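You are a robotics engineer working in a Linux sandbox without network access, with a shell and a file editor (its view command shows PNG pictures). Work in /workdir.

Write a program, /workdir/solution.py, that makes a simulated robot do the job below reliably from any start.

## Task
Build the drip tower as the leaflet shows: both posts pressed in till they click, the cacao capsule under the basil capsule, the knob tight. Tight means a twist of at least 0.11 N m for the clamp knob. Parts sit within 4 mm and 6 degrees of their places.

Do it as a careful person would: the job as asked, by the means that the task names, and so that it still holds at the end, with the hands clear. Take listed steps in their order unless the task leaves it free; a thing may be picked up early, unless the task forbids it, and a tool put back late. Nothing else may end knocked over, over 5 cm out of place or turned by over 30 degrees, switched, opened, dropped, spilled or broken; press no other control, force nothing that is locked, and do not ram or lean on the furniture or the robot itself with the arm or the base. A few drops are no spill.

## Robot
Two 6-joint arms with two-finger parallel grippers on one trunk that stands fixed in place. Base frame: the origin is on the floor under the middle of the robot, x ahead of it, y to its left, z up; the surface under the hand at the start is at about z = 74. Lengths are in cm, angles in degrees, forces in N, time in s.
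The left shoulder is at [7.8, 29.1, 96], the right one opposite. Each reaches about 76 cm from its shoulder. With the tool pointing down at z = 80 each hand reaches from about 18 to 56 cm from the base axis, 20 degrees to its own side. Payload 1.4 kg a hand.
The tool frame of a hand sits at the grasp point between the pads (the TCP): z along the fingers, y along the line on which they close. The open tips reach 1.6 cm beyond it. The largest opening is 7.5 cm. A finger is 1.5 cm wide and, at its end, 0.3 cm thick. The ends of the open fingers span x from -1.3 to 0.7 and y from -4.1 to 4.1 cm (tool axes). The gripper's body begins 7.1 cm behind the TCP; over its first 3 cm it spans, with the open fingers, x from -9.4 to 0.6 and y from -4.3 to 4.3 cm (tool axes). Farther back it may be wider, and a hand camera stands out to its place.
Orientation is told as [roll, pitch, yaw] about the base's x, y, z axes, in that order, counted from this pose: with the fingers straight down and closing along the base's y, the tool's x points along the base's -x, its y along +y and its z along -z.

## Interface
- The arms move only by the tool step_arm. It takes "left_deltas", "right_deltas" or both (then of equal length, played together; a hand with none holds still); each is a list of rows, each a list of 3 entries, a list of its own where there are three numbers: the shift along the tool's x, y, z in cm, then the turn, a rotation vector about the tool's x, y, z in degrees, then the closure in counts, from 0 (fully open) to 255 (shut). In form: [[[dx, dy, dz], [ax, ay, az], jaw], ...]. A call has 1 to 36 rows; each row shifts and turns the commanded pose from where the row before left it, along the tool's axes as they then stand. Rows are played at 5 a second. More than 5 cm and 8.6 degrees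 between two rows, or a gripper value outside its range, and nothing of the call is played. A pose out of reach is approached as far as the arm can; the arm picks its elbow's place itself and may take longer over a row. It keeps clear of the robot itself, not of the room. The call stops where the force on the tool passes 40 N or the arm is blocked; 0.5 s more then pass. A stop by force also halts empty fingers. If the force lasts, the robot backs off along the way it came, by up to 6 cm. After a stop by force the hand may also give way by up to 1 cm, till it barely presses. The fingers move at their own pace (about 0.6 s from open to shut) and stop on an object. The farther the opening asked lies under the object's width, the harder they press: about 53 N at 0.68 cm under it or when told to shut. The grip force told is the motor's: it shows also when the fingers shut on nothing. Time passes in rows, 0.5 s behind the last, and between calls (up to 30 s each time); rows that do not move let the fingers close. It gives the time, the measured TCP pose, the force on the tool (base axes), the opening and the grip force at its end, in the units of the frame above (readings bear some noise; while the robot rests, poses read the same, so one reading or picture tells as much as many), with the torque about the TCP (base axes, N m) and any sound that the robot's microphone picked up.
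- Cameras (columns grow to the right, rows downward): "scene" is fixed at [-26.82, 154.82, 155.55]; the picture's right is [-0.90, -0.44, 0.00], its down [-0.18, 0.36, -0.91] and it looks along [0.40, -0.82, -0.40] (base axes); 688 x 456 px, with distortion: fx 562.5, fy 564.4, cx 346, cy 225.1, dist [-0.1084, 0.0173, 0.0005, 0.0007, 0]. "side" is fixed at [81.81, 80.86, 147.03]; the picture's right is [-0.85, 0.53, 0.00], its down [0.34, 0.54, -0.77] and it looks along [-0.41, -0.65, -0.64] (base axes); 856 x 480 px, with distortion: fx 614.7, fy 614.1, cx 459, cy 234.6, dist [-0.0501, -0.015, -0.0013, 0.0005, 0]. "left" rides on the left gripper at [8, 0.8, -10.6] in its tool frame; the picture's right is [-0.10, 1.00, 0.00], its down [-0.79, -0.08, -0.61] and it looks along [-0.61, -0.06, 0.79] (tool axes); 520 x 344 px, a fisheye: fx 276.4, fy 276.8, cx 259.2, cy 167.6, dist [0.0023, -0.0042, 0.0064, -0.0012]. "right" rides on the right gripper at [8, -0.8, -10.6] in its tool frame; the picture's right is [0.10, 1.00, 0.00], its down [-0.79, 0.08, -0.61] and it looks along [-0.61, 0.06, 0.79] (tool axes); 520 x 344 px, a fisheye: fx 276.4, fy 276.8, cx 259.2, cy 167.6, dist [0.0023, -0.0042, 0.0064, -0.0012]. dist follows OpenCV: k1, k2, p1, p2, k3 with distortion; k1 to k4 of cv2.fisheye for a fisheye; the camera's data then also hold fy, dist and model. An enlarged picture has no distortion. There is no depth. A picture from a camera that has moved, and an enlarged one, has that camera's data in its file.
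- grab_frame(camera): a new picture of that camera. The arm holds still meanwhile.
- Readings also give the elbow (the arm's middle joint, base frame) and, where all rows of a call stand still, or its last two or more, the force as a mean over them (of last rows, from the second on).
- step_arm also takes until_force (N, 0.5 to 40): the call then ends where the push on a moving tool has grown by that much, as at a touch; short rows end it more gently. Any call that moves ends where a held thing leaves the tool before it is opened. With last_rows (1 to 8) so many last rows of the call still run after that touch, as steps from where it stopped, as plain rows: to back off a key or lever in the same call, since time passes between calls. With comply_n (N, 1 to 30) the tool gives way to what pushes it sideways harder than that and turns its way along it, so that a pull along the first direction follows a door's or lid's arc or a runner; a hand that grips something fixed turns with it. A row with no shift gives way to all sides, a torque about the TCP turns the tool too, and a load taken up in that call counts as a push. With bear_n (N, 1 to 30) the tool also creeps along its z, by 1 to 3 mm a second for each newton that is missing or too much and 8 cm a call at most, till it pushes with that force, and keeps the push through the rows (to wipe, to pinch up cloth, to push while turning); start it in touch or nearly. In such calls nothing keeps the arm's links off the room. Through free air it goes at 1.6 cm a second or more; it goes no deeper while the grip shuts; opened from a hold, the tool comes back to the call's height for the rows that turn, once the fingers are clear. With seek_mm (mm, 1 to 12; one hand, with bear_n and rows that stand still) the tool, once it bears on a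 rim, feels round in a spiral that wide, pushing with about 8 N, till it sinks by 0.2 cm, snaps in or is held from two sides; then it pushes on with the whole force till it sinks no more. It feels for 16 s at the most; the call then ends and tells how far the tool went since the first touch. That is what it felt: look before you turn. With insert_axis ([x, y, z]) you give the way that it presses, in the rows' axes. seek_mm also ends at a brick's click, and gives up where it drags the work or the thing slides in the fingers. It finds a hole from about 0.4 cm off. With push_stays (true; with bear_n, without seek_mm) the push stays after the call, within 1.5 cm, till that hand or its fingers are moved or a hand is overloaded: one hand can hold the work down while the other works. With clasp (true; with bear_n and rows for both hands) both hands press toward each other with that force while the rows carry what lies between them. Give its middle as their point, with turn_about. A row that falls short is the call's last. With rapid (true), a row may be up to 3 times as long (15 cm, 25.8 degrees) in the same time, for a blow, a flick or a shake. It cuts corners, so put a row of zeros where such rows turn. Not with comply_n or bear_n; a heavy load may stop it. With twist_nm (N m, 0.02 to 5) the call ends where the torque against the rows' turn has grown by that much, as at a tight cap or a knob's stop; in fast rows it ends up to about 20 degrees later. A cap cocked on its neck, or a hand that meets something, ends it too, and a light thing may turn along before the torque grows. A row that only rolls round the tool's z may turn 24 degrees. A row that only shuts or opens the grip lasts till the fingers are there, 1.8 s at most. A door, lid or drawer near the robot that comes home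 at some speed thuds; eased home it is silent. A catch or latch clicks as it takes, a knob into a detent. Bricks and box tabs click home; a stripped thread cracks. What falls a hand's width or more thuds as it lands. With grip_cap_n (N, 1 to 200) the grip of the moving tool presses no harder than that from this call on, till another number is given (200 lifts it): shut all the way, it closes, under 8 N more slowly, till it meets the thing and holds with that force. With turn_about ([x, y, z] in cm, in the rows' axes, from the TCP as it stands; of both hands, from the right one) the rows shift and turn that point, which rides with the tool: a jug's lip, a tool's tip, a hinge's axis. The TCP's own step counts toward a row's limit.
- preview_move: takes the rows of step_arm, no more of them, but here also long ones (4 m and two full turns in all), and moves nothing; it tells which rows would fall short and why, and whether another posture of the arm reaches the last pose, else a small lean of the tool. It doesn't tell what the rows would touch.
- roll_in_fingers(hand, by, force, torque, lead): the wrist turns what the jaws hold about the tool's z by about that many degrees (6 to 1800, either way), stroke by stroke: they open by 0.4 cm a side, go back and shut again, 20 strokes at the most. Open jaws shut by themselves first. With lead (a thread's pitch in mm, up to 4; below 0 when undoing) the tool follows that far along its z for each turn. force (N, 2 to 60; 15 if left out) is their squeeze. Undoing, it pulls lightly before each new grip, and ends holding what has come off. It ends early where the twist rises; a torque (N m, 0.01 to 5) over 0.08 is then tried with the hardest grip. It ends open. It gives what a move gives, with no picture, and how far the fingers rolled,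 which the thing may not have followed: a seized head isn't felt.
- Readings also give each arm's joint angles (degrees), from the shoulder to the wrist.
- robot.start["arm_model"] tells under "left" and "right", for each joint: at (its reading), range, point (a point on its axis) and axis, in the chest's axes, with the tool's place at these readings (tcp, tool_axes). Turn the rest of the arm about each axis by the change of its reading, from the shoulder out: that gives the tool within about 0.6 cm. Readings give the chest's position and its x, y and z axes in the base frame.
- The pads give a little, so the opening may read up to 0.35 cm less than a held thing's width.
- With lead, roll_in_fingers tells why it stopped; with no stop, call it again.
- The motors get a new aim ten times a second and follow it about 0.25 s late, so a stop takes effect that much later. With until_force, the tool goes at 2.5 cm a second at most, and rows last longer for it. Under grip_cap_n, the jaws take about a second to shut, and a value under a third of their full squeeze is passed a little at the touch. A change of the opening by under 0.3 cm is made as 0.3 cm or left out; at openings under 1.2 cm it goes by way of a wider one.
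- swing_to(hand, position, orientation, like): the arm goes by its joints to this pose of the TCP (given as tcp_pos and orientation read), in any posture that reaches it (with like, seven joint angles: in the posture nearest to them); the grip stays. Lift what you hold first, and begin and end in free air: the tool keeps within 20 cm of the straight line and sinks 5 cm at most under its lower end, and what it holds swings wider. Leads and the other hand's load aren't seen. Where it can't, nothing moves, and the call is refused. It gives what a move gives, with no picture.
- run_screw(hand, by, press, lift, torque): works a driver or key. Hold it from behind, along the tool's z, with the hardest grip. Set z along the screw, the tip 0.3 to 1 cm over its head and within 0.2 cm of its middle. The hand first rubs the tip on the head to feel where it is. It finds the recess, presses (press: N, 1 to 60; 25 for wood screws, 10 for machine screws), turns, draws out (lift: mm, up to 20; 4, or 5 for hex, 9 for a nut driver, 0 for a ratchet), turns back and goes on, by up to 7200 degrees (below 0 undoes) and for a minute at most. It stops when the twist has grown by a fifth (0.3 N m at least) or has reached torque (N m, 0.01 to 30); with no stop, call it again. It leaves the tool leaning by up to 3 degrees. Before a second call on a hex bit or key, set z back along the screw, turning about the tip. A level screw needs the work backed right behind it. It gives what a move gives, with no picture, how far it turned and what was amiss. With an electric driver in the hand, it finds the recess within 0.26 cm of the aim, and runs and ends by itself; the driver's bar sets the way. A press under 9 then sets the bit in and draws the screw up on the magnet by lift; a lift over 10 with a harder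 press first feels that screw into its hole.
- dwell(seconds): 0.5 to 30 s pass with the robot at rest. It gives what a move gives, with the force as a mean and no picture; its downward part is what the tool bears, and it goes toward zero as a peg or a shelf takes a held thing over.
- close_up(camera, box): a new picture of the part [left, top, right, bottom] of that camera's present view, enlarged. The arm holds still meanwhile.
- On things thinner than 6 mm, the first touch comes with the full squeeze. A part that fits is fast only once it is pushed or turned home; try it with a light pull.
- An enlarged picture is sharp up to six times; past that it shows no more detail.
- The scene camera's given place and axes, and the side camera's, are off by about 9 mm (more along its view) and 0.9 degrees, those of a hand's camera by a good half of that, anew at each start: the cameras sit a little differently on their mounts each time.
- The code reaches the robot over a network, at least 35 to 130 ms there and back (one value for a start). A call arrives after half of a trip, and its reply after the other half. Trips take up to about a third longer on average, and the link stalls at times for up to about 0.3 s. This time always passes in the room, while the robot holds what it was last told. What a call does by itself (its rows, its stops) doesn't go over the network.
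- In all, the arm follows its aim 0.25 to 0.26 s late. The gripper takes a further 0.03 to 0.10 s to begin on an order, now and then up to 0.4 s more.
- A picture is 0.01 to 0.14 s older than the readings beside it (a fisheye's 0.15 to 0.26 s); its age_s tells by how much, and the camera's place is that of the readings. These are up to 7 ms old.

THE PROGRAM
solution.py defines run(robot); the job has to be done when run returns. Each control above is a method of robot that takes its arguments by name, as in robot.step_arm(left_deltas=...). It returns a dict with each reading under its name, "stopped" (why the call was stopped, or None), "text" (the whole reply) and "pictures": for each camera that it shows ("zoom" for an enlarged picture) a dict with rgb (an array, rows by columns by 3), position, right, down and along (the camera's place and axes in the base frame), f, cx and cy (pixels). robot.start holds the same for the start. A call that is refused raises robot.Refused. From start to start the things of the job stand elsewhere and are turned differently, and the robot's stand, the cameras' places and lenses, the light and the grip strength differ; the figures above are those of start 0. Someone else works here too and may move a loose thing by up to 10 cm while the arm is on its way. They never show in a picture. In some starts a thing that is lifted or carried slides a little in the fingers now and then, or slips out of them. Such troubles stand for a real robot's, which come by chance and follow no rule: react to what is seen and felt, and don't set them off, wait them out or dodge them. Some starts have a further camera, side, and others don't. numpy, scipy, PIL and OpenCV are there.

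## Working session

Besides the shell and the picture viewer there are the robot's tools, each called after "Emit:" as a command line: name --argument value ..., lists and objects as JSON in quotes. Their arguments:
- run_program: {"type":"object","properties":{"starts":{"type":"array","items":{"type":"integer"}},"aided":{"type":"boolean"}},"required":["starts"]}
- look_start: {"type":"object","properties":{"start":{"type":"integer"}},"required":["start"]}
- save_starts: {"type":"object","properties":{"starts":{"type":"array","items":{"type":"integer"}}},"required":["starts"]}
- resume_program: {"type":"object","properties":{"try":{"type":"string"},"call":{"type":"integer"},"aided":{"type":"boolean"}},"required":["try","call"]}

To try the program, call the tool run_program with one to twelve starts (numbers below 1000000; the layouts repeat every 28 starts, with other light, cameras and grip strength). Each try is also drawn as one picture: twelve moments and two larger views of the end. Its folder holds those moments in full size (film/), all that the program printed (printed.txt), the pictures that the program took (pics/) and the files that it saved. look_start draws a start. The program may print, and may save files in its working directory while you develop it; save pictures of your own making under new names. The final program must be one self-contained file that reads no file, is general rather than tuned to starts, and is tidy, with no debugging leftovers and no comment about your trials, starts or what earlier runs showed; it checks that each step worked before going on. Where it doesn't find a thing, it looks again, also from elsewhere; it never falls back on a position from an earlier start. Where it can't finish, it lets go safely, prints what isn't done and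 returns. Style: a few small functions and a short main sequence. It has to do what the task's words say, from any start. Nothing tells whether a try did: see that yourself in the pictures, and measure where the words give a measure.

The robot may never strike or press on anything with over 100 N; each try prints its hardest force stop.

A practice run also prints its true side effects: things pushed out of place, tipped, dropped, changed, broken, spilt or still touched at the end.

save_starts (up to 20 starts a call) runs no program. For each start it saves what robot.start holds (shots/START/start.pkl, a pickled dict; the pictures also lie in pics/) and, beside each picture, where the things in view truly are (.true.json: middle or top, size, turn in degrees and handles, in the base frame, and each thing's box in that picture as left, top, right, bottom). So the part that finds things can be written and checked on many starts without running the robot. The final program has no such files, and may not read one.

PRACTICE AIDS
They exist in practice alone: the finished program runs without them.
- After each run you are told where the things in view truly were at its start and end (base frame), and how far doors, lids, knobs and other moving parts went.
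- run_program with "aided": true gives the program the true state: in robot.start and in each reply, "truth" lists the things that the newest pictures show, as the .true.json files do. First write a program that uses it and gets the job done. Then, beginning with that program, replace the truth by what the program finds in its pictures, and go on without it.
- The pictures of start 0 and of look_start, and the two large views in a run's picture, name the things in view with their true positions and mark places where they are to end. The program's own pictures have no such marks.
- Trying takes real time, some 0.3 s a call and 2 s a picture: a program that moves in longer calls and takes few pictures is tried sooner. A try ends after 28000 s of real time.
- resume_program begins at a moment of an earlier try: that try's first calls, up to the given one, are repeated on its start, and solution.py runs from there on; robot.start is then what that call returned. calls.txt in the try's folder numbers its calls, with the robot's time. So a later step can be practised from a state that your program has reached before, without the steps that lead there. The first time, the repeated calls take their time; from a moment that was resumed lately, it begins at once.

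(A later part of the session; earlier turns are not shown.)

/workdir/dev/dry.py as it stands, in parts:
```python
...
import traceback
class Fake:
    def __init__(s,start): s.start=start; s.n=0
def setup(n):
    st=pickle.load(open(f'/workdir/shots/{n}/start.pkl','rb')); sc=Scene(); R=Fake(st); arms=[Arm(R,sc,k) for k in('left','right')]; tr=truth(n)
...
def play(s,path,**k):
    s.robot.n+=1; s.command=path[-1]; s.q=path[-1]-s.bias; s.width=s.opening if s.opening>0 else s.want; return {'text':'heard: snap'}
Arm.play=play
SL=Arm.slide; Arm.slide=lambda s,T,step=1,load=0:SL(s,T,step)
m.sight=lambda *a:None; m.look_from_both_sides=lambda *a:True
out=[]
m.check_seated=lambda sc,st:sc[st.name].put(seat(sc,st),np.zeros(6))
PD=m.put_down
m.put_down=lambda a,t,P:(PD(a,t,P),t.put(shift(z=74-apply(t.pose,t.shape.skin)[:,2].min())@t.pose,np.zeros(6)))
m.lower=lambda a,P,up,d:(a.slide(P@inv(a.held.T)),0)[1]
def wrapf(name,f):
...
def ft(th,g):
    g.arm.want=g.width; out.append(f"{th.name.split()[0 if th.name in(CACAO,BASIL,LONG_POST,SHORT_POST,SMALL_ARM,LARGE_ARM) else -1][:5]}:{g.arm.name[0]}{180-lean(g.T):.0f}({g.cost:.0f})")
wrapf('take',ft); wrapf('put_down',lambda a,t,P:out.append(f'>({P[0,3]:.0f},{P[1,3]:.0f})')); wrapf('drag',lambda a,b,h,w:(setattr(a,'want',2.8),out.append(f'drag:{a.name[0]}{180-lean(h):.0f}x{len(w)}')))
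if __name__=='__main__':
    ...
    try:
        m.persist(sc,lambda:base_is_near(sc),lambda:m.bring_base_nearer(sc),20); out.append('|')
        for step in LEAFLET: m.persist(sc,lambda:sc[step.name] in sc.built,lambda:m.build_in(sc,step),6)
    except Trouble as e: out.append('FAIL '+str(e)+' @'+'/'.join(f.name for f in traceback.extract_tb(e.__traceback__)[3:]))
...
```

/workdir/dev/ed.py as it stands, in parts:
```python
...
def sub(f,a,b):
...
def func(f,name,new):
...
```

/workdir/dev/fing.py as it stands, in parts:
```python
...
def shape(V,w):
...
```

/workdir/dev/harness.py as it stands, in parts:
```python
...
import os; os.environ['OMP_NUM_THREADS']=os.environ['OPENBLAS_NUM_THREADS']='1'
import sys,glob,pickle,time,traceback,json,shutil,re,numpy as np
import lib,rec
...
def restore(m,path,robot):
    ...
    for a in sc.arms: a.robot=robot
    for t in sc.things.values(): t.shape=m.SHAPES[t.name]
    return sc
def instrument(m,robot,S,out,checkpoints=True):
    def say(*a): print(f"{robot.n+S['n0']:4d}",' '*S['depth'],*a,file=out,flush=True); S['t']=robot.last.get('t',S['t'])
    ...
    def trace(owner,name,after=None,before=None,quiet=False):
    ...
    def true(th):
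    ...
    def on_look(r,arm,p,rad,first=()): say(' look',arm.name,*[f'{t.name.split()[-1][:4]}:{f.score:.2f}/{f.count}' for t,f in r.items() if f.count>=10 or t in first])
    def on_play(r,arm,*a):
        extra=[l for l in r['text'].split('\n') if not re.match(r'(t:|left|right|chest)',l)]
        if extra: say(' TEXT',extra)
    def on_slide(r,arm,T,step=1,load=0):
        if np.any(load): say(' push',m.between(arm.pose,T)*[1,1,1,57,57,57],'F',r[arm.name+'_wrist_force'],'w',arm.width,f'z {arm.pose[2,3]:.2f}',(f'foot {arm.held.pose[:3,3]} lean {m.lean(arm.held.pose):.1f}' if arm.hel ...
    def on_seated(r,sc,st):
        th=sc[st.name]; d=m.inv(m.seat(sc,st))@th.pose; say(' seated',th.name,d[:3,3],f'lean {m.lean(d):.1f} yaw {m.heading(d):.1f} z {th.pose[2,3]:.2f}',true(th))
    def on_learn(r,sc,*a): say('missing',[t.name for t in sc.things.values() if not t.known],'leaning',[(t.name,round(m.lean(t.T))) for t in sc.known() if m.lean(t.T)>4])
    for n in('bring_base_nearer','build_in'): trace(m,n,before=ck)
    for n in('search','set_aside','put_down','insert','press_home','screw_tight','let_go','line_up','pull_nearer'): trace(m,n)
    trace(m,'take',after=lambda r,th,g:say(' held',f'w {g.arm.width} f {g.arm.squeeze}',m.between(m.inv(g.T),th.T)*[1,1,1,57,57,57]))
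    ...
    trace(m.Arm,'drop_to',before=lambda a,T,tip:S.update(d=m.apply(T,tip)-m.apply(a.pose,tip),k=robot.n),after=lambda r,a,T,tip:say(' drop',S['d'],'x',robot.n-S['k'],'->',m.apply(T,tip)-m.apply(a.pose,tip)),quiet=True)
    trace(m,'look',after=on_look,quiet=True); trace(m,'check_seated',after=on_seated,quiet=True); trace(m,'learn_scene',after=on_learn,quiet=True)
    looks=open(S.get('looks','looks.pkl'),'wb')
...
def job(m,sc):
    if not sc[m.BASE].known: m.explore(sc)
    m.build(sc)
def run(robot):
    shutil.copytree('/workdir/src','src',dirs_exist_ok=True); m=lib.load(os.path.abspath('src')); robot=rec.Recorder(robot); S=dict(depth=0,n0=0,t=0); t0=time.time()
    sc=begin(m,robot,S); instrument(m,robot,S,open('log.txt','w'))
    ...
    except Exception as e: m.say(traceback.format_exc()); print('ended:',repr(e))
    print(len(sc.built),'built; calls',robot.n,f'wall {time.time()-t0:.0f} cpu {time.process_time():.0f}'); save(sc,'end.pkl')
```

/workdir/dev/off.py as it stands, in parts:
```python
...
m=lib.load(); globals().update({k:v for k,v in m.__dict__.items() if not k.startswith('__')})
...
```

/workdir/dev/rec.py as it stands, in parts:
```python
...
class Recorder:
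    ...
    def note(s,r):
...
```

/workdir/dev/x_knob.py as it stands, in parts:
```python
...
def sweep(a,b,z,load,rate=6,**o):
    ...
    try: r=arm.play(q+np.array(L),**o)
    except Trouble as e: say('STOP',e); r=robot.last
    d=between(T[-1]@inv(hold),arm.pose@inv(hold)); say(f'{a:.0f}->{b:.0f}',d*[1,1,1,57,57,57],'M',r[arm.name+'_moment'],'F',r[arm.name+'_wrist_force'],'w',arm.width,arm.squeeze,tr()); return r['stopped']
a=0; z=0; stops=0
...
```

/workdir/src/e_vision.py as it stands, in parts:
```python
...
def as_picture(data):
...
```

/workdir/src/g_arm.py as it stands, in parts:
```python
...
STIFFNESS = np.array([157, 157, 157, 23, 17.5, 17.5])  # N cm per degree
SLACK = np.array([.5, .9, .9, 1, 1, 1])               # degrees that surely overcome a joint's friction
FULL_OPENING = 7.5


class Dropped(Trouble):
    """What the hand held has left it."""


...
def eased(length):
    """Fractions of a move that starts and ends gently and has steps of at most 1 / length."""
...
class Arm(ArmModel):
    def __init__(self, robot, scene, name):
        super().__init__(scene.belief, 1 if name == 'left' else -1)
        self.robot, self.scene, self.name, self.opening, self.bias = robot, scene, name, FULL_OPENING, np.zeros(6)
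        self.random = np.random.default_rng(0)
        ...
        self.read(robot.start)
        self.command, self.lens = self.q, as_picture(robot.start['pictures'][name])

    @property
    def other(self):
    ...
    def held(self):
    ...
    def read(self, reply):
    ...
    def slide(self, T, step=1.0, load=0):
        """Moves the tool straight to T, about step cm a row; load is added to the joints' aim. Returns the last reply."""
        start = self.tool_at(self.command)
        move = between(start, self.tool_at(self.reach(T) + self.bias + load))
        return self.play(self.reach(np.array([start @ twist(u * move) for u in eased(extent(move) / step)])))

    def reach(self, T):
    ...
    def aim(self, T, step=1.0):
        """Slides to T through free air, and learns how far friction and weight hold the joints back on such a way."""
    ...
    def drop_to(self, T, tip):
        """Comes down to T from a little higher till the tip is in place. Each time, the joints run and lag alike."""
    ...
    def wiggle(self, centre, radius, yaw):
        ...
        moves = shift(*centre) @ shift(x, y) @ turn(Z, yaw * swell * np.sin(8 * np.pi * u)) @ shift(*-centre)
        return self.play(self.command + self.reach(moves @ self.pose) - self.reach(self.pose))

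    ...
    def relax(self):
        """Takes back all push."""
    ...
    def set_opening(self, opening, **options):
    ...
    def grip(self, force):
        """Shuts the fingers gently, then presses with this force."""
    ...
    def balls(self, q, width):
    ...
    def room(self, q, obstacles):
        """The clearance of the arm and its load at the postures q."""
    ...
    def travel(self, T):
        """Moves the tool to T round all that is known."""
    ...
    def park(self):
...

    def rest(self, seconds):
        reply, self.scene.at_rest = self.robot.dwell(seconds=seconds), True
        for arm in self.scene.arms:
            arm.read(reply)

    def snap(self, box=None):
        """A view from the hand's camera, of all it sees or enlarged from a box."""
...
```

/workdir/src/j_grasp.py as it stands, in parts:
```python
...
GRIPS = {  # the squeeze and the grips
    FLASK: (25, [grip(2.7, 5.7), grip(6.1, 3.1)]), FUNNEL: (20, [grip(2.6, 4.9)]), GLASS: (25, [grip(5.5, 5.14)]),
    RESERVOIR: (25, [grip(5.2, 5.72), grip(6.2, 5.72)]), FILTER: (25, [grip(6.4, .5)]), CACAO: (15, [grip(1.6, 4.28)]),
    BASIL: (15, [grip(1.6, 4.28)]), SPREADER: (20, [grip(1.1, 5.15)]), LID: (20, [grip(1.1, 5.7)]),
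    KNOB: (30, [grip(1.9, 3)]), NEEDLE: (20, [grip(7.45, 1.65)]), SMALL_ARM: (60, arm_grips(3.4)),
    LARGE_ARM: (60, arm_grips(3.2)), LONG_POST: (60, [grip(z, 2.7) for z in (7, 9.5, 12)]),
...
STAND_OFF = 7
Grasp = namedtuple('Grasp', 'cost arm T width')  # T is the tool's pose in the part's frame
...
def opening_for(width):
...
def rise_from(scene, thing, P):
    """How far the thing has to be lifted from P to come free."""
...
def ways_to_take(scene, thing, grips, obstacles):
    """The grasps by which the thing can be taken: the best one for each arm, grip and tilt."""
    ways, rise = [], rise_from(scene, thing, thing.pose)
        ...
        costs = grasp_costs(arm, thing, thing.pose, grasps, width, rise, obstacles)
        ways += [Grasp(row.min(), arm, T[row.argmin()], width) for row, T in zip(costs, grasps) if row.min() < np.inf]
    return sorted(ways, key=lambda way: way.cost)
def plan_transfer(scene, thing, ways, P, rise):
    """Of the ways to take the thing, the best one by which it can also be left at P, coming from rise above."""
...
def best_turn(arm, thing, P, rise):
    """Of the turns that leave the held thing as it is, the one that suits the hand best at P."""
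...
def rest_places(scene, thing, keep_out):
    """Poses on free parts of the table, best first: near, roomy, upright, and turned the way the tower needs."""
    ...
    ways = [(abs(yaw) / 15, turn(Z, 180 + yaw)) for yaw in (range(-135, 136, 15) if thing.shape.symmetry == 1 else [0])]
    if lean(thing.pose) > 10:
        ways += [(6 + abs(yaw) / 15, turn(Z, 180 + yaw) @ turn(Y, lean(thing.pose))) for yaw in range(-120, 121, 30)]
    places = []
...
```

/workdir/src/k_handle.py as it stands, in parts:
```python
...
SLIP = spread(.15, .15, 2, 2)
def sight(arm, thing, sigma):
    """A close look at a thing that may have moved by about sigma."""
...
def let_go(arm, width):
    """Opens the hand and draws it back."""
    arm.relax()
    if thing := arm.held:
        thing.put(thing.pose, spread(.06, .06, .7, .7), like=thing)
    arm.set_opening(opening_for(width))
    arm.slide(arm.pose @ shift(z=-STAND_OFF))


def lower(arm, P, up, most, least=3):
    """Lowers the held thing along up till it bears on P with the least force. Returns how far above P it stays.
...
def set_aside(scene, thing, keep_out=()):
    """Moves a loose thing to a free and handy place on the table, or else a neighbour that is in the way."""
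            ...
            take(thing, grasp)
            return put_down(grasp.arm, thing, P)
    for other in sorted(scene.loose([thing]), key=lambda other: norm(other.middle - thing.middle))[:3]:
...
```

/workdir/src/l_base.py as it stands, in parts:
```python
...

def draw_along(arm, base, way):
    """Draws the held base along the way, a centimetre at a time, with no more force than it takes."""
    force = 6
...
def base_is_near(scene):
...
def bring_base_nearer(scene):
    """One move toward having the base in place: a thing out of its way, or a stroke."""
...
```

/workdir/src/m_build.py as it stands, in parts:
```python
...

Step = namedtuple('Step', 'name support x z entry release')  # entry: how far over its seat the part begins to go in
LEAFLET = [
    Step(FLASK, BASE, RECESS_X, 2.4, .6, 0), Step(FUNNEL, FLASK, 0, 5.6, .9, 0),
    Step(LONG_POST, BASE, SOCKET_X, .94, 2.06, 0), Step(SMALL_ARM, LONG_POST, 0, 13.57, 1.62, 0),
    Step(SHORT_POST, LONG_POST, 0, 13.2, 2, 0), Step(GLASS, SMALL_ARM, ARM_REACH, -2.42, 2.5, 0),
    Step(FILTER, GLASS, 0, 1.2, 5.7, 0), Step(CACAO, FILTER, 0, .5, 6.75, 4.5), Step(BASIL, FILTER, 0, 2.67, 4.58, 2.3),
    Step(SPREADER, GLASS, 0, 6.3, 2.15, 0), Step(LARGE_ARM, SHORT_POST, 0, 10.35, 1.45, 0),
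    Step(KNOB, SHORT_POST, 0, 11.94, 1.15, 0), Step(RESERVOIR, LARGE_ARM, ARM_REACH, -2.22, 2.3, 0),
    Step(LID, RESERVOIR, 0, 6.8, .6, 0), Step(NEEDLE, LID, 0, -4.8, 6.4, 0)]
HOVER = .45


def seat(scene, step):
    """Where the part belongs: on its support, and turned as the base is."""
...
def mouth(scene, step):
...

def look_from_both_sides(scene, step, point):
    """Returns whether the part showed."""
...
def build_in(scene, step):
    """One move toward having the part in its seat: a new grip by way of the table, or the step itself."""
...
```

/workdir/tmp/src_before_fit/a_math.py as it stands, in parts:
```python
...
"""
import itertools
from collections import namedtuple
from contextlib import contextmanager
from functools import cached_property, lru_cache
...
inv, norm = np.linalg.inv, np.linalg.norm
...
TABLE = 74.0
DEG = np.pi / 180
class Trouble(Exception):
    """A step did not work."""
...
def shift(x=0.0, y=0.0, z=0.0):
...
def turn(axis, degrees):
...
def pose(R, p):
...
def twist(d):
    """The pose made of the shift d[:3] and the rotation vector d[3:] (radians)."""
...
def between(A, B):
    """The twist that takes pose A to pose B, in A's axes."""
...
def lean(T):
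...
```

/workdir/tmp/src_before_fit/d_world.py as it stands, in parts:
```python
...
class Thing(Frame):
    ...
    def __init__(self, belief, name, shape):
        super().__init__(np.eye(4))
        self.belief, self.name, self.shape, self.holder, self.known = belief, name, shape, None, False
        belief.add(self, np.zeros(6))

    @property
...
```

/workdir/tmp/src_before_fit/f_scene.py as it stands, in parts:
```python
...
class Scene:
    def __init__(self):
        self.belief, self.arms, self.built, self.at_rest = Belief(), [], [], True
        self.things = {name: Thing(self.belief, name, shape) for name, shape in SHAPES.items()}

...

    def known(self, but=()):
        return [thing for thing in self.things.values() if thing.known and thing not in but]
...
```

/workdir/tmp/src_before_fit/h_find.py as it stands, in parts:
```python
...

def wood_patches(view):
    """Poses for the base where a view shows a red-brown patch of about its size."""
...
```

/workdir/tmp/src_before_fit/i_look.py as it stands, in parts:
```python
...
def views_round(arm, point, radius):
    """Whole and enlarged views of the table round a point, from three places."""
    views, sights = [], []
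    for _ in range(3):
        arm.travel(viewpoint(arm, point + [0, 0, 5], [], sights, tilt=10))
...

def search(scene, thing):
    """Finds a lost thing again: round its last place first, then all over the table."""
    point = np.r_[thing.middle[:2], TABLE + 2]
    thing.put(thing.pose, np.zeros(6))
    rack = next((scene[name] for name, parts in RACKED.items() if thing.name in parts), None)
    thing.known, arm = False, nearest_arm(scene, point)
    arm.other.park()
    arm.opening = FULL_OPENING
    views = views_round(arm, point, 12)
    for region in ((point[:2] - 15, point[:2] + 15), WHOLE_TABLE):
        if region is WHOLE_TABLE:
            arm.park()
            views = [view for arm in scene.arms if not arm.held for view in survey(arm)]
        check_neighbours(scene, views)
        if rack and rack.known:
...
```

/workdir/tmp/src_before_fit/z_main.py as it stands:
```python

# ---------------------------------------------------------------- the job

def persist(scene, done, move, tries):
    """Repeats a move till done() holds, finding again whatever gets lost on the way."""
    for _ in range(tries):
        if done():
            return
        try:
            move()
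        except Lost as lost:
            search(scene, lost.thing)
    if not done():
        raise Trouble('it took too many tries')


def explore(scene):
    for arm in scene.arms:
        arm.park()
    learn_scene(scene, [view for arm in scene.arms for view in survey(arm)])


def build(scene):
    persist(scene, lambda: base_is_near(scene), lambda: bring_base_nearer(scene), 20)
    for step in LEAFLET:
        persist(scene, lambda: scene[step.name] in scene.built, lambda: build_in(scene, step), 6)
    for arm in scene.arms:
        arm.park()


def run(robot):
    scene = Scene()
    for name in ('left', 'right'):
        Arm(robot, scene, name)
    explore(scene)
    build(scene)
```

View /workdir/tmp/a.png

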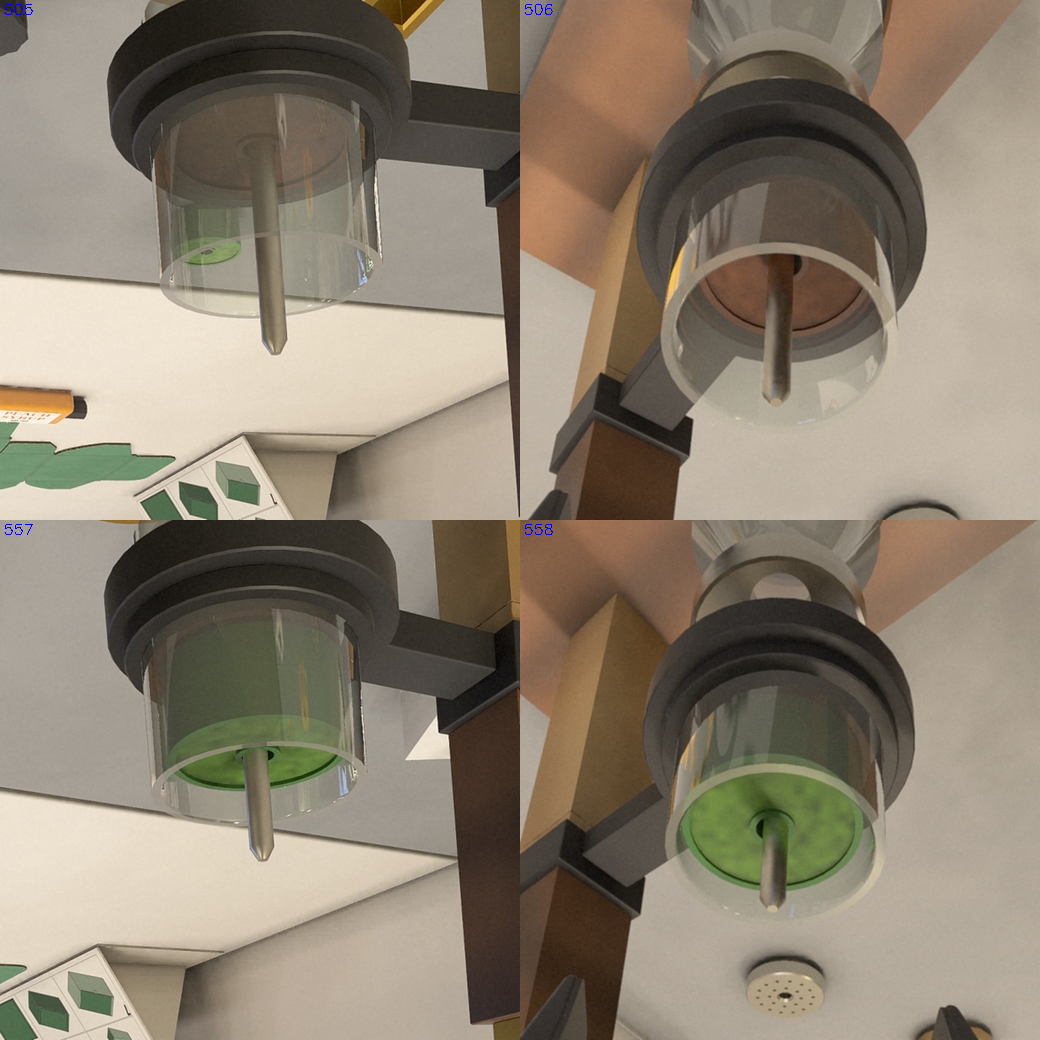

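```bash
cd /workdir/dev; cp -r ../src ../tmp/src_before_recovery; cat > /tmp/e.py <<'E'
from ed import *
sub('g_arm.py','''class Dropped(Trouble):
    """What the hand held has left it."""
''','''class Stopped(Trouble):
    """The robot has ended a move early."""
''')
sub('g_arm.py',"FULL_OPENING = 7.5\n","ROW_UNITS = np.repeat([1, 1 / DEG], 3)\nFULL_OPENING = 7.5\n")
sub('g_arm.py',"""        self.command, self.lens = self.q, as_picture(robot.start['pictures'][name])
""","""        self.lens = as_picture(robot.start['pictures'][name])
        self.start_afresh()

    def start_afresh(self):
        \"\"\"At the start and after a stop, the commanded pose is the measured one.\"\"\"
        self.command, self.sent, self.bias = self.q, links(self.side, self.q)[6], np.zeros(6)
""")
sub('g_arm.py',"self.robot, self.scene, self.name, self.opening, self.bias = robot, scene, name, FULL_OPENING, np.zeros(6)","self.robot, self.scene, self.name, self.opening = robot, scene, name, FULL_OPENING")
func('g_arm.py','play','''
    def row_to(self, q):
        """The robot rounds rows to hundredths; each row makes up for what those before it have lost."""
        row = (between(self.sent, links(self.side, q)[6]) * ROW_UNITS).round(2)
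        self.command, self.sent = q, self.sent @ twist(row / ROW_UNITS)
        return [row[:3].tolist(), row[3:].tolist(), round(255 * (1 - self.opening / FULL_OPENING))]

    def play(self, path, **options):
        """Sends the joint readings of path as rows."""
        for first in range(0, len(path), 36):
            before = self.command, self.sent
            try:
                reply = self.robot.step_arm(**{self.name + '_deltas': [*map(self.row_to, path[first:first + 36])]}, **options)
            except self.robot.Refused as refusal:
                self.command, self.sent = before
                raise Trouble(str(refusal)) from refusal
            self.scene.note(reply, at_rest=False)
            if reply['stopped']:
                self.start_afresh()
                raise Stopped(reply['stopped'])
''')
sub('g_arm.py',"load is added to the joints' aim. Returns the last reply.","load is added to the joints' aim.")
sub('g_arm.py',"        return self.play(self.reach(np.array([start","        self.play(self.reach(np.array([start")
sub('g_arm.py',"        return self.play(self.command + self.reach(moves","        self.play(self.command + self.reach(moves")
func('g_arm.py','load','''
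    def load(self, point, force, torque=(0, 0, 0), q=None):
        """How far the joints give, in degrees, when the hand exerts a force (N) at the point and a torque (N cm)."""
        points, axes = joint_lines(self.side, self.frames(self.q if q is None else q))
        return (np.cross(axes, point - points) @ force + axes @ torque) / STIFFNESS
''')
func('g_arm.py','rest','''
    def rest(self, seconds):
        self.scene.note(self.robot.dwell(seconds=seconds), at_rest=True)
''')
sub('f_scene.py',"""        self.belief, self.arms, self.built, self.at_rest = Belief(), [], [], True
""","""        self.belief, self.arms, self.at_rest = Belief(), [], True
        self.built, self.tried, self.clicked, self.lost = [], [], False, None
""")
sub('f_scene.py',"""    def known(self, but=()):""","""    def note(self, reply, at_rest):
        self.at_rest, self.clicked = at_rest, self.clicked or bool(re.search('heard:.*(snap|click)', reply['text']))
        for arm in self.arms:
            arm.read(reply)

    def forget(self, thing):
        thing.put(thing.pose, np.zeros(6))
        thing.known, self.lost = False, thing

    def known(self, but=()):""")
sub('a_math.py',"import itertools\n","import itertools\nimport re\n")
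sub('a_math.py',"from contextlib import contextmanager","from contextlib import contextmanager, suppress")
sub('d_world.py',"""self.holder, self.known = belief, name, shape, None, False
""","""self.holder, self.known = belief, name, shape, None, False
        self.origin = None  # where it was taken from
""")
# survey with stray
func('h_find.py','survey','''
def survey(arm, stray):
    """Views of the arm's side of the table: from each free place a whole picture and two enlarged ones."""
    views = []
    for swing, distance, height, extra, tilt in SURVEY + stray * arm.random.uniform(-1, 1, np.shape(SURVEY)) * [12, 4, 3, 15, 6]:
        place = shoulder(arm.side) @ turn(Z, swing * arm.side) @ shift(distance, 0, height - 96)
        T = place @ pointing(extra * arm.side, tilt)
        if joint_room(arm.joints_for(T)) > 3 and arm.room(arm.joints_for(T), arm.scene.obstacles(arm)) > 3:
            with suppress(Trouble):
                arm.travel(T)
                views += [arm.snap(box) for box in (None, *UPPER_HALVES)]
    arm.park()
    return views
''')
func('i_look.py','search','''
def search(scene, thing):
    """Finds a thing again: round its last place first, then all over the table."""
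    point = np.r_[thing.middle[:2], TABLE + 2]
    if point[X] > 15:
        arm = nearest_arm(scene, point)
        arm.other.park()
        with suppress(Trouble):
            search_views(scene, views_round(arm, point, 12), (point[:2] - 15, point[:2] + 15))
    if not thing.known:
        search_views(scene, survey_all(scene, stray=1), WHOLE_TABLE)
    if not thing.known:
        raise Trouble(f'the {thing.name} cannot be found')
''')
sub('i_look.py','def search(scene, thing):','''def search_views(scene, views, region):
    """Looks in a region of the views for all that is missing."""
    check_neighbours(scene, views)
    for rack, places in RACKED.items():
        guesses = [(scene[name], scene[rack].pose @ T) for name, T in places.items() if not scene[name].known]
        accept_best(scene, views, guesses if scene[rack].known else [], .85)
    find(scene, views, [thing for thing in scene.things.values() if not thing.known], region)


def search(scene, thing):''')
sub('h_find.py','def wood_patches(view):','''def survey_all(scene, stray=0):
    for arm in scene.arms:
        arm.opening = FULL_OPENING
        arm.park()
    return [view for arm in scene.arms for view in survey(arm, stray)]


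def wood_patches(view):''')
sub('i_look.py',"""    views, sights = [], []
    for _ in range(3):""","""    views, sights, arm.opening = [], [], FULL_OPENING
    for _ in range(3):""")
sub('j_grasp.py',"""        ways += [Grasp(row.min()""","""        for T in scene.tried:
            costs += 3 * (norm((thing.pose @ grasps - T) * [1, 1, 1, .2], axis=(2, 3)) < .6)
        ways += [Grasp(row.min()""")
sub('j_grasp.py','''"""The grasps by which the thing can be taken: the best one for each arm, grip and tilt."""''','''"""The grasps by which the thing can be taken: the best one for each arm, grip and tilt. Those tried before rank lower."""''')
sub('j_grasp.py',"    if lean(thing.pose) > 10:\n","    if lean(thing.pose) > 10 and not thing.holder:\n")
func('k_handle.py','take','''
def reach_for(thing, grasp):
    """Brings the open fingers round the thing."""
    arm = grasp.arm
    arm.scene.tried.append(thing.pose @ grasp.T)
    arm.other.park()
    arm.opening = opening_for(grasp.width)
    arm.travel(thing.pose @ grasp.T @ shift(z=-STAND_OFF))
    sight(arm, thing, spread(.15, .02, .3, 2) if lean(thing.pose) < 4 else SLIP)
    arm.aim(thing.pose @ grasp.T @ shift(z=-2.5), 1.5)
    sight(arm, thing, spread(.03, .01, .1, .3))
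    arm.slide(thing.pose @ grasp.T, .6)


def close_on(thing, grasp, force):
    grasp.arm.grip(force)
    if not -.5 < grasp.arm.width - grasp.width < .35:
        raise Lost(thing)


def take(thing, grasp):
    """Picks the thing up and lifts it free."""
    arm = grasp.arm
    reach_for(thing, grasp)
    close_on(thing, grasp, GRIPS[thing.name][0])
    thing.origin, arm.scene.clicked = thing.pose, False
    thing.put(thing.pose, spread(.1, .05, 1, 1.5), like=thing, holder=arm)
    lift_free(arm)
    sight(arm, thing, SLIP / 2)


def lift_free(arm):
    arm.slide(shift(z=rise_from(arm.scene, arm.held, arm.held.pose)) @ arm.pose, .7)
''')
func('k_handle.py','put_down','''
def put_down(arm, P):
    """Sets the held thing down at P."""
    thing, rise = arm.held, rise_from(arm.scene, arm.held, P)
    P = P @ best_turn(arm, thing, P, rise + 1)
    arm.travel(shift(z=rise + 1) @ P @ inv(thing.T))
    with suppress(Lost):
        sight(arm, thing, SLIP)
    arm.aim(shift(z=rise - 1.2) @ P @ inv(thing.T), .6)
    lower(arm, P, np.array([0, 0, 1]), 3)
    let_go(arm, arm.width)
    sight(arm, thing, SLIP)


def put_back(arm):
    """Sets the held thing down where it came from, or else on a free place."""
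    scene, thing = arm.scene, arm.held
    arm.relax()
    with suppress(Trouble):
        lift_free(arm)
    arm.other.park()
    for P in [thing.origin] + rest_places(scene, thing, []):
        if plan_transfer(scene, thing, [Grasp(0, arm, inv(thing.T), arm.width)], P, rise_from(scene, thing, P) + 1):
            return put_down(arm, P)
    raise Trouble(f'there is no place for the {thing.name}')


def clear_hands(scene):
    """After a move that has failed, gets both hands empty and clear."""
    for arm in scene.arms:
        arm.rest(1)
        if arm.held and arm.width < .25:
            scene.forget(arm.held)
        if arm.held:
            put_back(arm)
        elif not arm.opening or arm.room(arm.q, scene.furniture()) < 1:
            let_go(arm, arm.width)
''')
sub('k_handle.py',"return put_down(grasp.arm, thing, P)","return put_down(grasp.arm, P)")
sub('k_handle.py',"""    arm.slide(arm.pose @ shift(z=-STAND_OFF))
""","""    ways = arm.pose @ shift(z=-np.arange(0, STAND_OFF + 1))
    arm.slide(ways[np.minimum.accumulate(joint_room(arm.joints_for(ways)) > 1).sum() - 1])
""")
sub('l_base.py',"""    draw_along(arm, base, way)
""","""    with suppress(Trouble):
        draw_along(arm, base, way)
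""")
sub('l_base.py',"""    arm.relax()
    with suppress(Trouble):
        draw_along(arm, base, way)
    arm.relax()
""","""    with suppress(Trouble):
        arm.relax()
        draw_along(arm, base, way)
        arm.relax()
""")
s=open('../src/m_build.py').read()
s=s[:s.index('def look_from_both_sides')]
s=s.replace('Step(FILTER, GLASS, 0, 1.2, 5.7, 0)','Step(FILTER, GLASS, 0, 1.3, 5.6, 0)').replace('11.94, 1.15, 0)','11.94, 1.15, .7)')
s=s.replace("Step = namedtuple('Step', 'name support x z entry release')  # entry: how far over its seat the part begins to go in",
"# x and z: the seat on the support; entry and release: how far over its seat the part begins to go in, and is let go\nStep = namedtuple('Step', 'name support x z entry release')")
s=s.replace("HOVER = .45\n","UNFASTENED = {LONG_POST: .9, SHORT_POST: .9, KNOB: .9}  # how high these may stand till they are pressed or screwed home\nCAPSULES = CACAO, BASIL\nHOVER = .45\n")
s+='''def in_seat(scene, step, high=0):
    thing = scene[step.name]
    miss = inv(seat(scene, step)) @ thing.pose
    turned = thing.shape.symmetry < 24 and abs(wrap(heading(miss), 360 / thing.shape.symmetry)) > 6
    return norm(miss[:2, 3]) < .4 and abs(miss[Z, 3]) < .35 + high and lean(miss) < 6 and not turned


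def look_from_both_sides(scene, step, point):
    """Returns whether the part showed, and whether its support did."""
    things = scene[step.support], scene[step.name]
    fits = [look(arm, point, 5, things) for arm in scene.arms]
    return [any(is_seen(thing, fit[thing]) for fit in fits) for thing in things[::-1]]


def line_up(arm, step, spin):
    """Brings the held part right over its seat, by looking from both sides."""
    scene, thing, doubt = arm.scene, arm.held, SLIP
    for attempt in range(5):
        thing.shake(doubt)
        scene.belief.shake([scene[BASE], *scene.built], scene[BASE].pose, doubt * [.3, .3, 0, 0, 0, .15])
        seen = look_from_both_sides(scene, step, mouth(scene, step) + [0, 0, 1])
        if not all(seen) and doubt[0] > SLIP[0]:
            raise Lost(scene[step.support] if seen[0] else thing)
        doubt = SLIP / 6 if all(seen) else 4 * SLIP
        P = seat(scene, step) @ shift(z=step.entry + HOVER) @ spin
        miss = between(thing.pose, P)
        if all(seen) and attempt and norm(miss[:2]) < .08 and norm(miss[3:]) < 1.5 * DEG:
            return
        if all(seen):
            arm.drop_to(P @ inv(thing.T), thing.T[:3, 3])


def insert(arm, step):
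    """Sets the held part into its seat; where it catches on the rim, lifts it and lines it up anew."""
    scene, thing = arm.scene, arm.held
    rise = rise_from(scene, thing, seat(scene, step))
    spin = best_turn(arm, thing, seat(scene, step) @ shift(z=step.release), rise - step.release)
    arm.travel(seat(scene, step) @ shift(z=rise + .5) @ spin @ inv(thing.T))
    arm.aim(seat(scene, step) @ shift(z=step.entry + 1.2) @ spin @ inv(thing.T), .5)
    point = mouth(scene, step)
    arm.other.opening = FULL_OPENING
    arm.other.travel(viewpoint(arm.other, point, [thing, scene[step.support]], [point - arm.camera[:3, 3]]))
    is_post = thing.shape.symmetry == 4
    for _ in range(4):
        line_up(arm, step, spin)
        P = seat(scene, step) @ shift(z=step.release) @ spin
        if lower(arm, P, P[:3, Z], 12 if is_post else 6, 0 if step.name in CAPSULES else 3) < (1.1 if is_post else .35):
            return
        arm.slide(P @ shift(z=step.entry + 1.2 - step.release) @ inv(thing.T), .5)
    raise Trouble(f'the {thing.name} does not go in')


def shows_at_seat(scene, step, P):
    """Looks for the part at about P; if it does not show, also from other places."""
    thing, sights = scene[step.name], []
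    for attempt in range(3):
        thing.put(P, spread(.1, .2, 1.5, 1.5) * (1 + attempt), like=scene[step.support])
        if look_from_both_sides(scene, step, thing.middle)[0]:
            return True
        for arm in scene.arms if attempt < 2 else ():
            sights.append(thing.middle - arm.camera[:3, 3])
            with suppress(Trouble):
                arm.travel(viewpoint(arm, thing.middle, [thing], sights, tilt=15))
    scene.forget(thing)
    return False


def carry_to_seat(scene, step):
    """Sets the part into its seat, or first moves it to where it can be taken in the right way."""
    thing = scene[step.name]
    ways = ways_to_take(scene, thing, GRIPS[step.name][1], scene.furniture([thing]))
    grasp = plan_transfer(scene, thing, ways, seat(scene, step) @ shift(z=step.release), step.entry - step.release + 2.5)
    if not grasp:
        return set_aside(scene, thing)
    take(thing, grasp)
    insert(grasp.arm, step)
    let_go(grasp.arm, grasp.width)
    if not shows_at_seat(scene, step, seat(scene, step) if step.name in CAPSULES else thing.pose):
        raise Lost(thing)


def press_home(scene, step):
    """Takes the post that stands in its socket and presses it down, harder and harder, till it clicks."""
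    post = scene[step.name]
    ways = ways_to_take(scene, post, GRIPS[step.name][1], scene.furniture([post]))
    if not ways:
        raise Trouble(f'the {post.name} cannot be reached')
    arm = ways[0].arm
    reach_for(post, ways[0])
    close_on(post, ways[0], 60)
    arm.relax()
    for force in range(9, 40, 3):
        if not scene.clicked:
            arm.slide(arm.pose, .5, arm.load(post.middle, -force * post.pose[:3, Z]))
    let_go(arm, ways[0].width)
    sight(arm, post, spread(.1, .2, 1, 1))
    if not scene.clicked:
        raise Trouble(f'the {post.name} does not click')


KNOB_HOLD = shift(z=1.9) @ pointing(0, 45) @ inv(PAD)
KNOB_WIDTH, KNOB_PITCH, KNOB_TWIST = 3, .125, .15


def widest_swing(scene, knob):
    """The arm that can swing farthest round the knob, and the ends of that swing as turns of KNOB_HOLD."""
    angles, swings = np.arange(-150, 151, 2) - heading(knob.pose), []
    for arm in scene.arms:
        q = arm.joints_for(knob.pose @ turn(Z, angles) @ KNOB_HOLD)
        usable = joint_room(q) > 8
        usable[usable] = clearance(arm.balls(q[usable], opening_for(KNOB_WIDTH)), scene.furniture([knob])) > .3
        swings.append((arm, angles[usable]))
    arm, angles = max(swings, key=lambda swing: len(swing[1]))
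    if len(angles) < 15:
        raise Trouble('the knob cannot be reached')
    return arm, angles[0], angles[-1]


def swing(arm, knob, start, end, press=0, **options):
    """Swings the hand round the knob. Returns the turn at which it got to, and whether the twist stopped it."""
    q = arm.reach(knob.pose @ turn(Z, start + (end - start) * eased(abs(end - start) / 6)) @ KNOB_HOLD)
    try:
        arm.play(q + arm.load(knob.middle, (0, 0, -press), q=q), **options)
    except Stopped as stop:
        if 'torque' not in str(stop):
            raise
        return end + wrap(heading(inv(knob.pose) @ arm.pose @ inv(KNOB_HOLD)) - end), True
    return end, False


def screw_tight(scene, step):
    """Turns the knob down its stud, stroke by stroke, till it resists three strokes running."""
    knob, resisted = scene[KNOB], 0
    arm, low, high = widest_swing(scene, knob)
    angle = (low + high) / 2
    grasp = Grasp(0, arm, turn(Z, angle) @ KNOB_HOLD, KNOB_WIDTH)
    reach_for(knob, grasp)
    for _ in range(int(3600 / (high - low))):
        start, _ = swing(arm, knob, angle, (low + high) / 2 if resisted else high)
        close_on(knob, grasp, 15)
        angle, stopped = swing(arm, knob, start, low, 3, twist_nm=KNOB_TWIST)
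        arm.relax()
        arm.set_opening(opening_for(KNOB_WIDTH))
        gap = (inv(seat(scene, step)) @ knob.pose)[Z, 3]
        knob.T = knob.T @ shift(z=-np.clip(gap, 0, KNOB_PITCH * (start - angle) / 360))
        resisted = resisted + 1 if stopped else 0
        if resisted == 3:
            break
    swing(arm, knob, angle, (low + high) / 2)
    let_go(arm, KNOB_WIDTH)
    sight(arm, knob, spread(.05, .3, 1, 1))
    if resisted < 3:
        raise Trouble('the knob does not get tight')
'''
open('../src/m_build.py','w').write(s)
open('../src/z_main.py','w').write('''

# ---------------------------------------------------------------- the job

def explore(scene):
    """Surveys the table, and once more from other places while something is missing."""
    for stray in (0, 1, 1):
        if not scene[BASE].known:
            learn_scene(scene, survey_all(scene, stray))
        elif len(scene.known()) < len(SHAPES):
            search_views(scene, survey_all(scene, stray), WHOLE_TABLE)
    if not scene[BASE].known:
        raise Trouble('the base cannot be found')


def find_again(scene, step, thing):
    """A part that was lost over its seat may have fallen in."""
    P = seat(scene, step) @ shift(z=step.release * (step.name == KNOB))
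    if not (thing.name == step.name and norm((thing.pose - P)[:2, 3]) < 3 and shows_at_seat(scene, step, P)):
        scene.lost = None
        search(scene, thing)


def advance(scene, step):
    """Makes the next move toward having this step of the leaflet done."""
    thing = scene[step.name]
    if missing := [other for other in (scene[BASE], scene.lost, thing) if other and not other.known]:
        return find_again(scene, step, missing[0])
    if not scene.built and not base_is_near(scene):
        return bring_base_nearer(scene)
    if not in_seat(scene, step, UNFASTENED.get(step.name, 0)):
        return carry_to_seat(scene, step)
    if step.name == KNOB:
        screw_tight(scene, step)
    elif step.name in UNFASTENED and not scene.clicked:
        press_home(scene, step)
    if in_seat(scene, step):
        scene.built.append(thing)


def persist(scene, step):
    """Goes on till the step is done, and gets the hands clear after each move that fails."""
    failures, failed = 0, False
    for _ in range(40):
        try:
            clear_hands(scene) if failed else advance(scene, step)
            failed = False
        except Trouble as trouble:
            print(f'{step.name}: {trouble}')
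            failures, failed = failures + 1, True
            if isinstance(trouble, Lost) and not trouble.thing.holder and trouble.thing not in scene.built:
                scene.forget(trouble.thing)
        if scene[step.name] in scene.built:
            return
        if failures > 8:
            break
    raise Trouble(f'the {step.name} could not be built in')


def build(scene):
    for step in LEAFLET[len(scene.built):]:
        persist(scene, step)


def withdraw(scene):
    """Leaves both hands empty and clear of the tower."""
    with suppress(Trouble):
        clear_hands(scene)
    for arm in scene.arms:
        with suppress(Trouble):
            arm.park()


def run(robot):
    scene = Scene()
    for name in ('left', 'right'):
        Arm(robot, scene, name)
    try:
        explore(scene)
        build(scene)
    except Trouble as trouble:
        print(f'Giving up, as {trouble}. Not done:', ', '.join(step.name for step in LEAFLET[len(scene.built):]))
    withdraw(scene)
''')
E
python /tmp/e.py
cat > /tmp/e2.py <<'E'
s=open('/workdir/dev/harness.py').read()
s=s.replace("    for t in sc.things.values(): t.shape=m.SHAPES[t.name]\n","""    for t in sc.things.values(): t.shape=m.SHAPES[t.name]; t.__dict__.setdefault('origin',None)
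    for a in sc.arms: a.__dict__.setdefault('sent',m.links(a.side,a.command)[6])
    for k,v in dict(tried=[],clicked=False,lost=None).items(): sc.__dict__.setdefault(k,v)
""")
s=s.replace("""    def on_play(r,arm,*a):
        extra=[l for l in r['text'].split('\\n') if not re.match(r'(t:|left|right|chest)',l)]""","""    def on_play(r,arm,*a):
        r=robot.last; extra=[l for l in r['text'].split('\\n') if not re.match(r'(t:|left|right|chest)',l)]""")
s=s.replace("        if np.any(load): say(' push'","        r=robot.last\n        if np.any(load): say(' push'")
s=s.replace("def on_seated(r,sc,st):\n        th=sc[st.name]; d=m.inv(m.seat(sc,st))@th.pose; say(' seated',th.name,","def on_seated(r,sc,st,*a):\n        th=sc[st.name]; d=m.inv(m.seat(sc,st))@th.pose; say(' seated',th.name,r,")
s=s.replace("for n in('bring_base_nearer','build_in'): trace(m,n,before=ck)","trace(m,'advance',before=ck)")
s=s.replace("for n in('search','set_aside','put_down','insert','press_home','screw_tight','let_go','line_up','pull_nearer'): trace(m,n)","""for n in('search','set_aside','put_down','put_back','clear_hands','insert','let_go','line_up','pull_nearer','survey_all'): trace(m,n)
    for n in('press_home','screw_tight'): trace(m,n,after=on_seated)
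    trace(m,'swing',after=lambda r,a,k,s,e,*x:x and say(f' swing {s:.0f}->{r[0]:.0f} {r[1]}',m.between(k.pose@m.turn(2,r[0]),a.pose@m.inv(m.KNOB_HOLD))*[1,1,1,57,57,57],robot.last[a.name+'_moment'],true(k)),quiet=True)
    trace(m,'search_views',after=on_learn,quiet=True)""")
s=s.replace("trace(m,'check_seated',after=on_seated,quiet=True)","trace(m,'shows_at_seat',after=on_seated,quiet=True)")
s=s.replace("""    if not sc[m.BASE].known: m.explore(sc)
    m.build(sc)""","""    try:
        if not sc[m.BASE].known: m.explore(sc)
        m.build(sc)
    finally: m.withdraw(sc)""")
s=s.replace("f'wall {time.time()-t0:.0f} cpu {time.process_time():.0f}'","f'wall {time.time()-t0:.0f} cpu {time.process_time():.0f} MB {resource.getrusage(0).ru_maxrss//1000}'").replace("import sys,glob,","import resource,sys,glob,")
open('/workdir/dev/harness.py','w').write(s)
s=open('/workdir/dev/dry.py').read()
s=s.replace("class Fake:\n","class Fake:\n    Refused=KeyError\n")
s=s.replace("; return {'text':'heard: snap'}","""
    if k.get('twist_nm'): s.scene[KNOB].T=seat(s.scene,LEAFLET[11]); raise Stopped('torque')
Arm.rest=lambda s,t:None""")
s=s.replace("Arm.slide=lambda s,T,step=1,load=0:SL(s,T,step)","Arm.slide=lambda s,T,step=1,load=0:(SL(s,T,step),setattr(s.scene,'clicked',s.scene.clicked or np.any(load)))")
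s=s.replace("m.look_from_both_sides=lambda *a:True","m.look_from_both_sides=lambda *a:(True,True)")
s=s.replace("m.check_seated=lambda sc,st:sc[st.name].put(seat(sc,st),np.zeros(6))","m.shows_at_seat=lambda sc,st,P:(sc[st.name].put(seat(sc,st),np.zeros(6)),True)[1]\nm.print=lambda *a:out.append('!!'+' '.join(a))")
s=s.replace("m.put_down=lambda a,t,P:(PD(a,t,P),t.put(shift(z=74-apply(t.pose,t.shape.skin)[:,2].min())@t.pose,np.zeros(6)))","")
s=s.replace("m.lower=lambda a,P,up,d:","m.lower=lambda a,P,*x:")
s=s.replace("wrapf('put_down',lambda a,t,P:","wrapf('put_down',lambda a,P:")
s=s.replace("""    g.arm.want=g.width; out""","""    out""")
s=s.replace("wrapf('take',ft);","wrapf('take',ft); wrapf('reach_for',lambda t,g:setattr(g.arm,'want',g.width));")
s=s.replace("""        m.persist(sc,lambda:base_is_near(sc),lambda:m.bring_base_nearer(sc),20); out.append('|')
        for step in LEAFLET: m.persist(sc,lambda:sc[step.name] in sc.built,lambda:m.build_in(sc,step),6)""","        m.build(sc); m.withdraw(sc)")
open('/workdir/dev/dry.py','w').write(s)
E
python /tmp/e2.py; echo '{"truth":1}' > cfg.json; export OMP_NUM_THREADS=1 OPENBLAS_NUM_THREADS=1; (python dry.py 1 2 4 & python dry.py 9 12 17; wait) 2>&1 | cut -c1-700
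```

```text
Traceback (most recent call last):
  File "/workdir/dev/dry.py", line 39, in <module>
    wrapf('take',ft); wrapf('reach_for',lambda t,g:setattr(g.arm,'want',g.width)); wrapf('put_down',lambda a,P:out.append(f'>({P[0,3]:.0f},{P[1,3]:.0f})')); wrapf('drag',lambda a,b,h,w:(setattr(a,'want',2.8),out.append(f'drag:{a.name[0]}{180-lean(h):.0f}x{len(w)}')))
                      ~~~~~^^^^^^^^^^^^^^^^^^^^^^^^^^^^^^^^^^^^^^^^^^^^^^^^^^^^^^
  File "/workdir/dev/dry.py", line 34, in wrapf
    g=getattr(m,name)
AttributeError: module 'tower' has no attribute 'reach_for'
Traceback (most recent call last):
  File "/workdir/dev/dry.py", line 39, in <module>
    wrapf('take',ft); wrapf('reach_for',lambda t,g:setattr(g.arm,'want',g.width)); wrapf('put_down',lambda a,P:out.append(f'>({P[0,3]:.0f},{P[1,3]:.0f})')); wrapf('drag',lambda a,b,h,w:(setattr(a,'want',2.8),out.append(f'drag:{a.name[0]}{180-lean(h):.0f}x{len(w)}')))
                      ~~~~~^^^^^^^^^^^^^^^^^^^^^^^^^^^^^^^^^^^^^^^^^^^^^^^^^^^^^^
  File "/workdir/dev/dry.py", line 34, in wrapf
    g=getattr(m,name)
AttributeError: module 'tower' has no attribute 'reach_for'Traceback (most recent call last):
  File "/tmp/e.py", line 1, in <module>
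    from ed import *
ModuleNotFoundError: No module named 'ed'
```

```bash
cd /workdir/dev; export PYTHONPATH=/workdir/dev OMP_NUM_THREADS=1 OPENBLAS_NUM_THREADS=1; python /tmp/e.py && (python dry.py 1 2 4 & python dry.py 9 12 17; wait) 2>&1 | cut -c1-700
```

```text
Traceback (most recent call last):
Traceback (most recent call last):
  File "/workdir/dev/dry.py", line 2, in <module>
    from off import *
  File "/workdir/dev/off.py", line 2, in <module>
    import lib,rec,numpy as np,cv2,json
  File "/workdir/dev/rec.py", line 2, in <module>
    import pickle, cv2, numpy as np, time, os
ModuleNotFoundError: No module named 'cv2'
  File "/workdir/dev/dry.py", line 2, in <module>
    from off import *
  File "/workdir/dev/off.py", line 2, in <module>
    import lib,rec,numpy as np,cv2,json
  File "/workdir/dev/rec.py", line 2, in <module>
    import pickle, cv2, numpy as np, time, os
ModuleNotFoundError: No module named 'cv2'
```

```bash
cd /workdir/dev; echo $PYTHONPATH; export OMP_NUM_THREADS=1 OPENBLAS_NUM_THREADS=1; (python dry.py 1 2 4 & python dry.py 9 12 17; wait) 2>&1 | cut -c1-700
```

```text
1 11s small:r15(1) >(42,-38) large:r15(2) >(51,-17) drag:l10x15 flask:l20(1) funne:l45(3) long:r35(2) small:r25(2) short:r35(3) glass:l25(2) filte:l25(2) cacao:r20(2) basil:r25(2) sprea:l25(2) large:r30(3) knob:l35(2) reser:l30(2) lid:l35(2) needl:r40(4)
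9 14s basil:r20(1) >(43,-20) drag:l10x19 flask:l10(2) funne:l20(1) long:r35(3) small:r10(2) >(48,-35) small:r25(2) short:r30(3) glass:l25(2) filte:l25(2) cacao:r20(2) basil:r20(2) sprea:l20(2) large:l20(6) >(54,19) large:l15(1) >(45,13) large:r30(3) knob:r35(2) reser:l30(2) lid:l35(2) needl:r40(4)
2 10s small:r15(1) >(42,-26) drag:r20x24 flask:l15(1) funne:l25(1) long:r45(4) small:r20(2) short:r45(3) glass:l45(3) filte:l25(2) cacao:r20(2) basil:r20(2) sprea:l25(2) large:r15(7) >(48,-21) large:r30(3) knob:r35(2) reser:l30(2) lid:l35(2) needl:r50(5)
12 13s flask:l15(1) >(43,43) large:r10(3) >(48,-38) drag:l10x29 flask:l20(1) funne:l25(1) long:r35(2) small:l20(3) short:r35(2) glass:l30(2) filte:l25(2) cacao:r20(2) basil:r20(2) sprea:l20(2) large:r30(3) knob:r35(2) reser:l30(2) lid:r45(3) needl:r40(4)
4 13s small:r10(2) >(45,-41) drag:l15x19 flask:l20(1) funne:l20(1) long:r55(5) small:r25(2) short:r45(3) glass:l35(2) filte:l25(2) cacao:r20(2) basil:r25(2) sprea:r20(2) large:r30(2) knob:l45(3) reser:l30(2) lid:r35(2) needl:r40(4)
17 11s drag:r10x24 flask:r20(1) funne:l20(1) long:r30(2) small:r20(3) short:r30(2) glass:l35(2) filte:l25(2) cacao:r25(2) basil:r20(2) sprea:l25(2) large:r10(2) >(48,-20) large:r30(3) knob:r35(3) reser:l30(2) lid:r35(2) needl:r40(4)
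```

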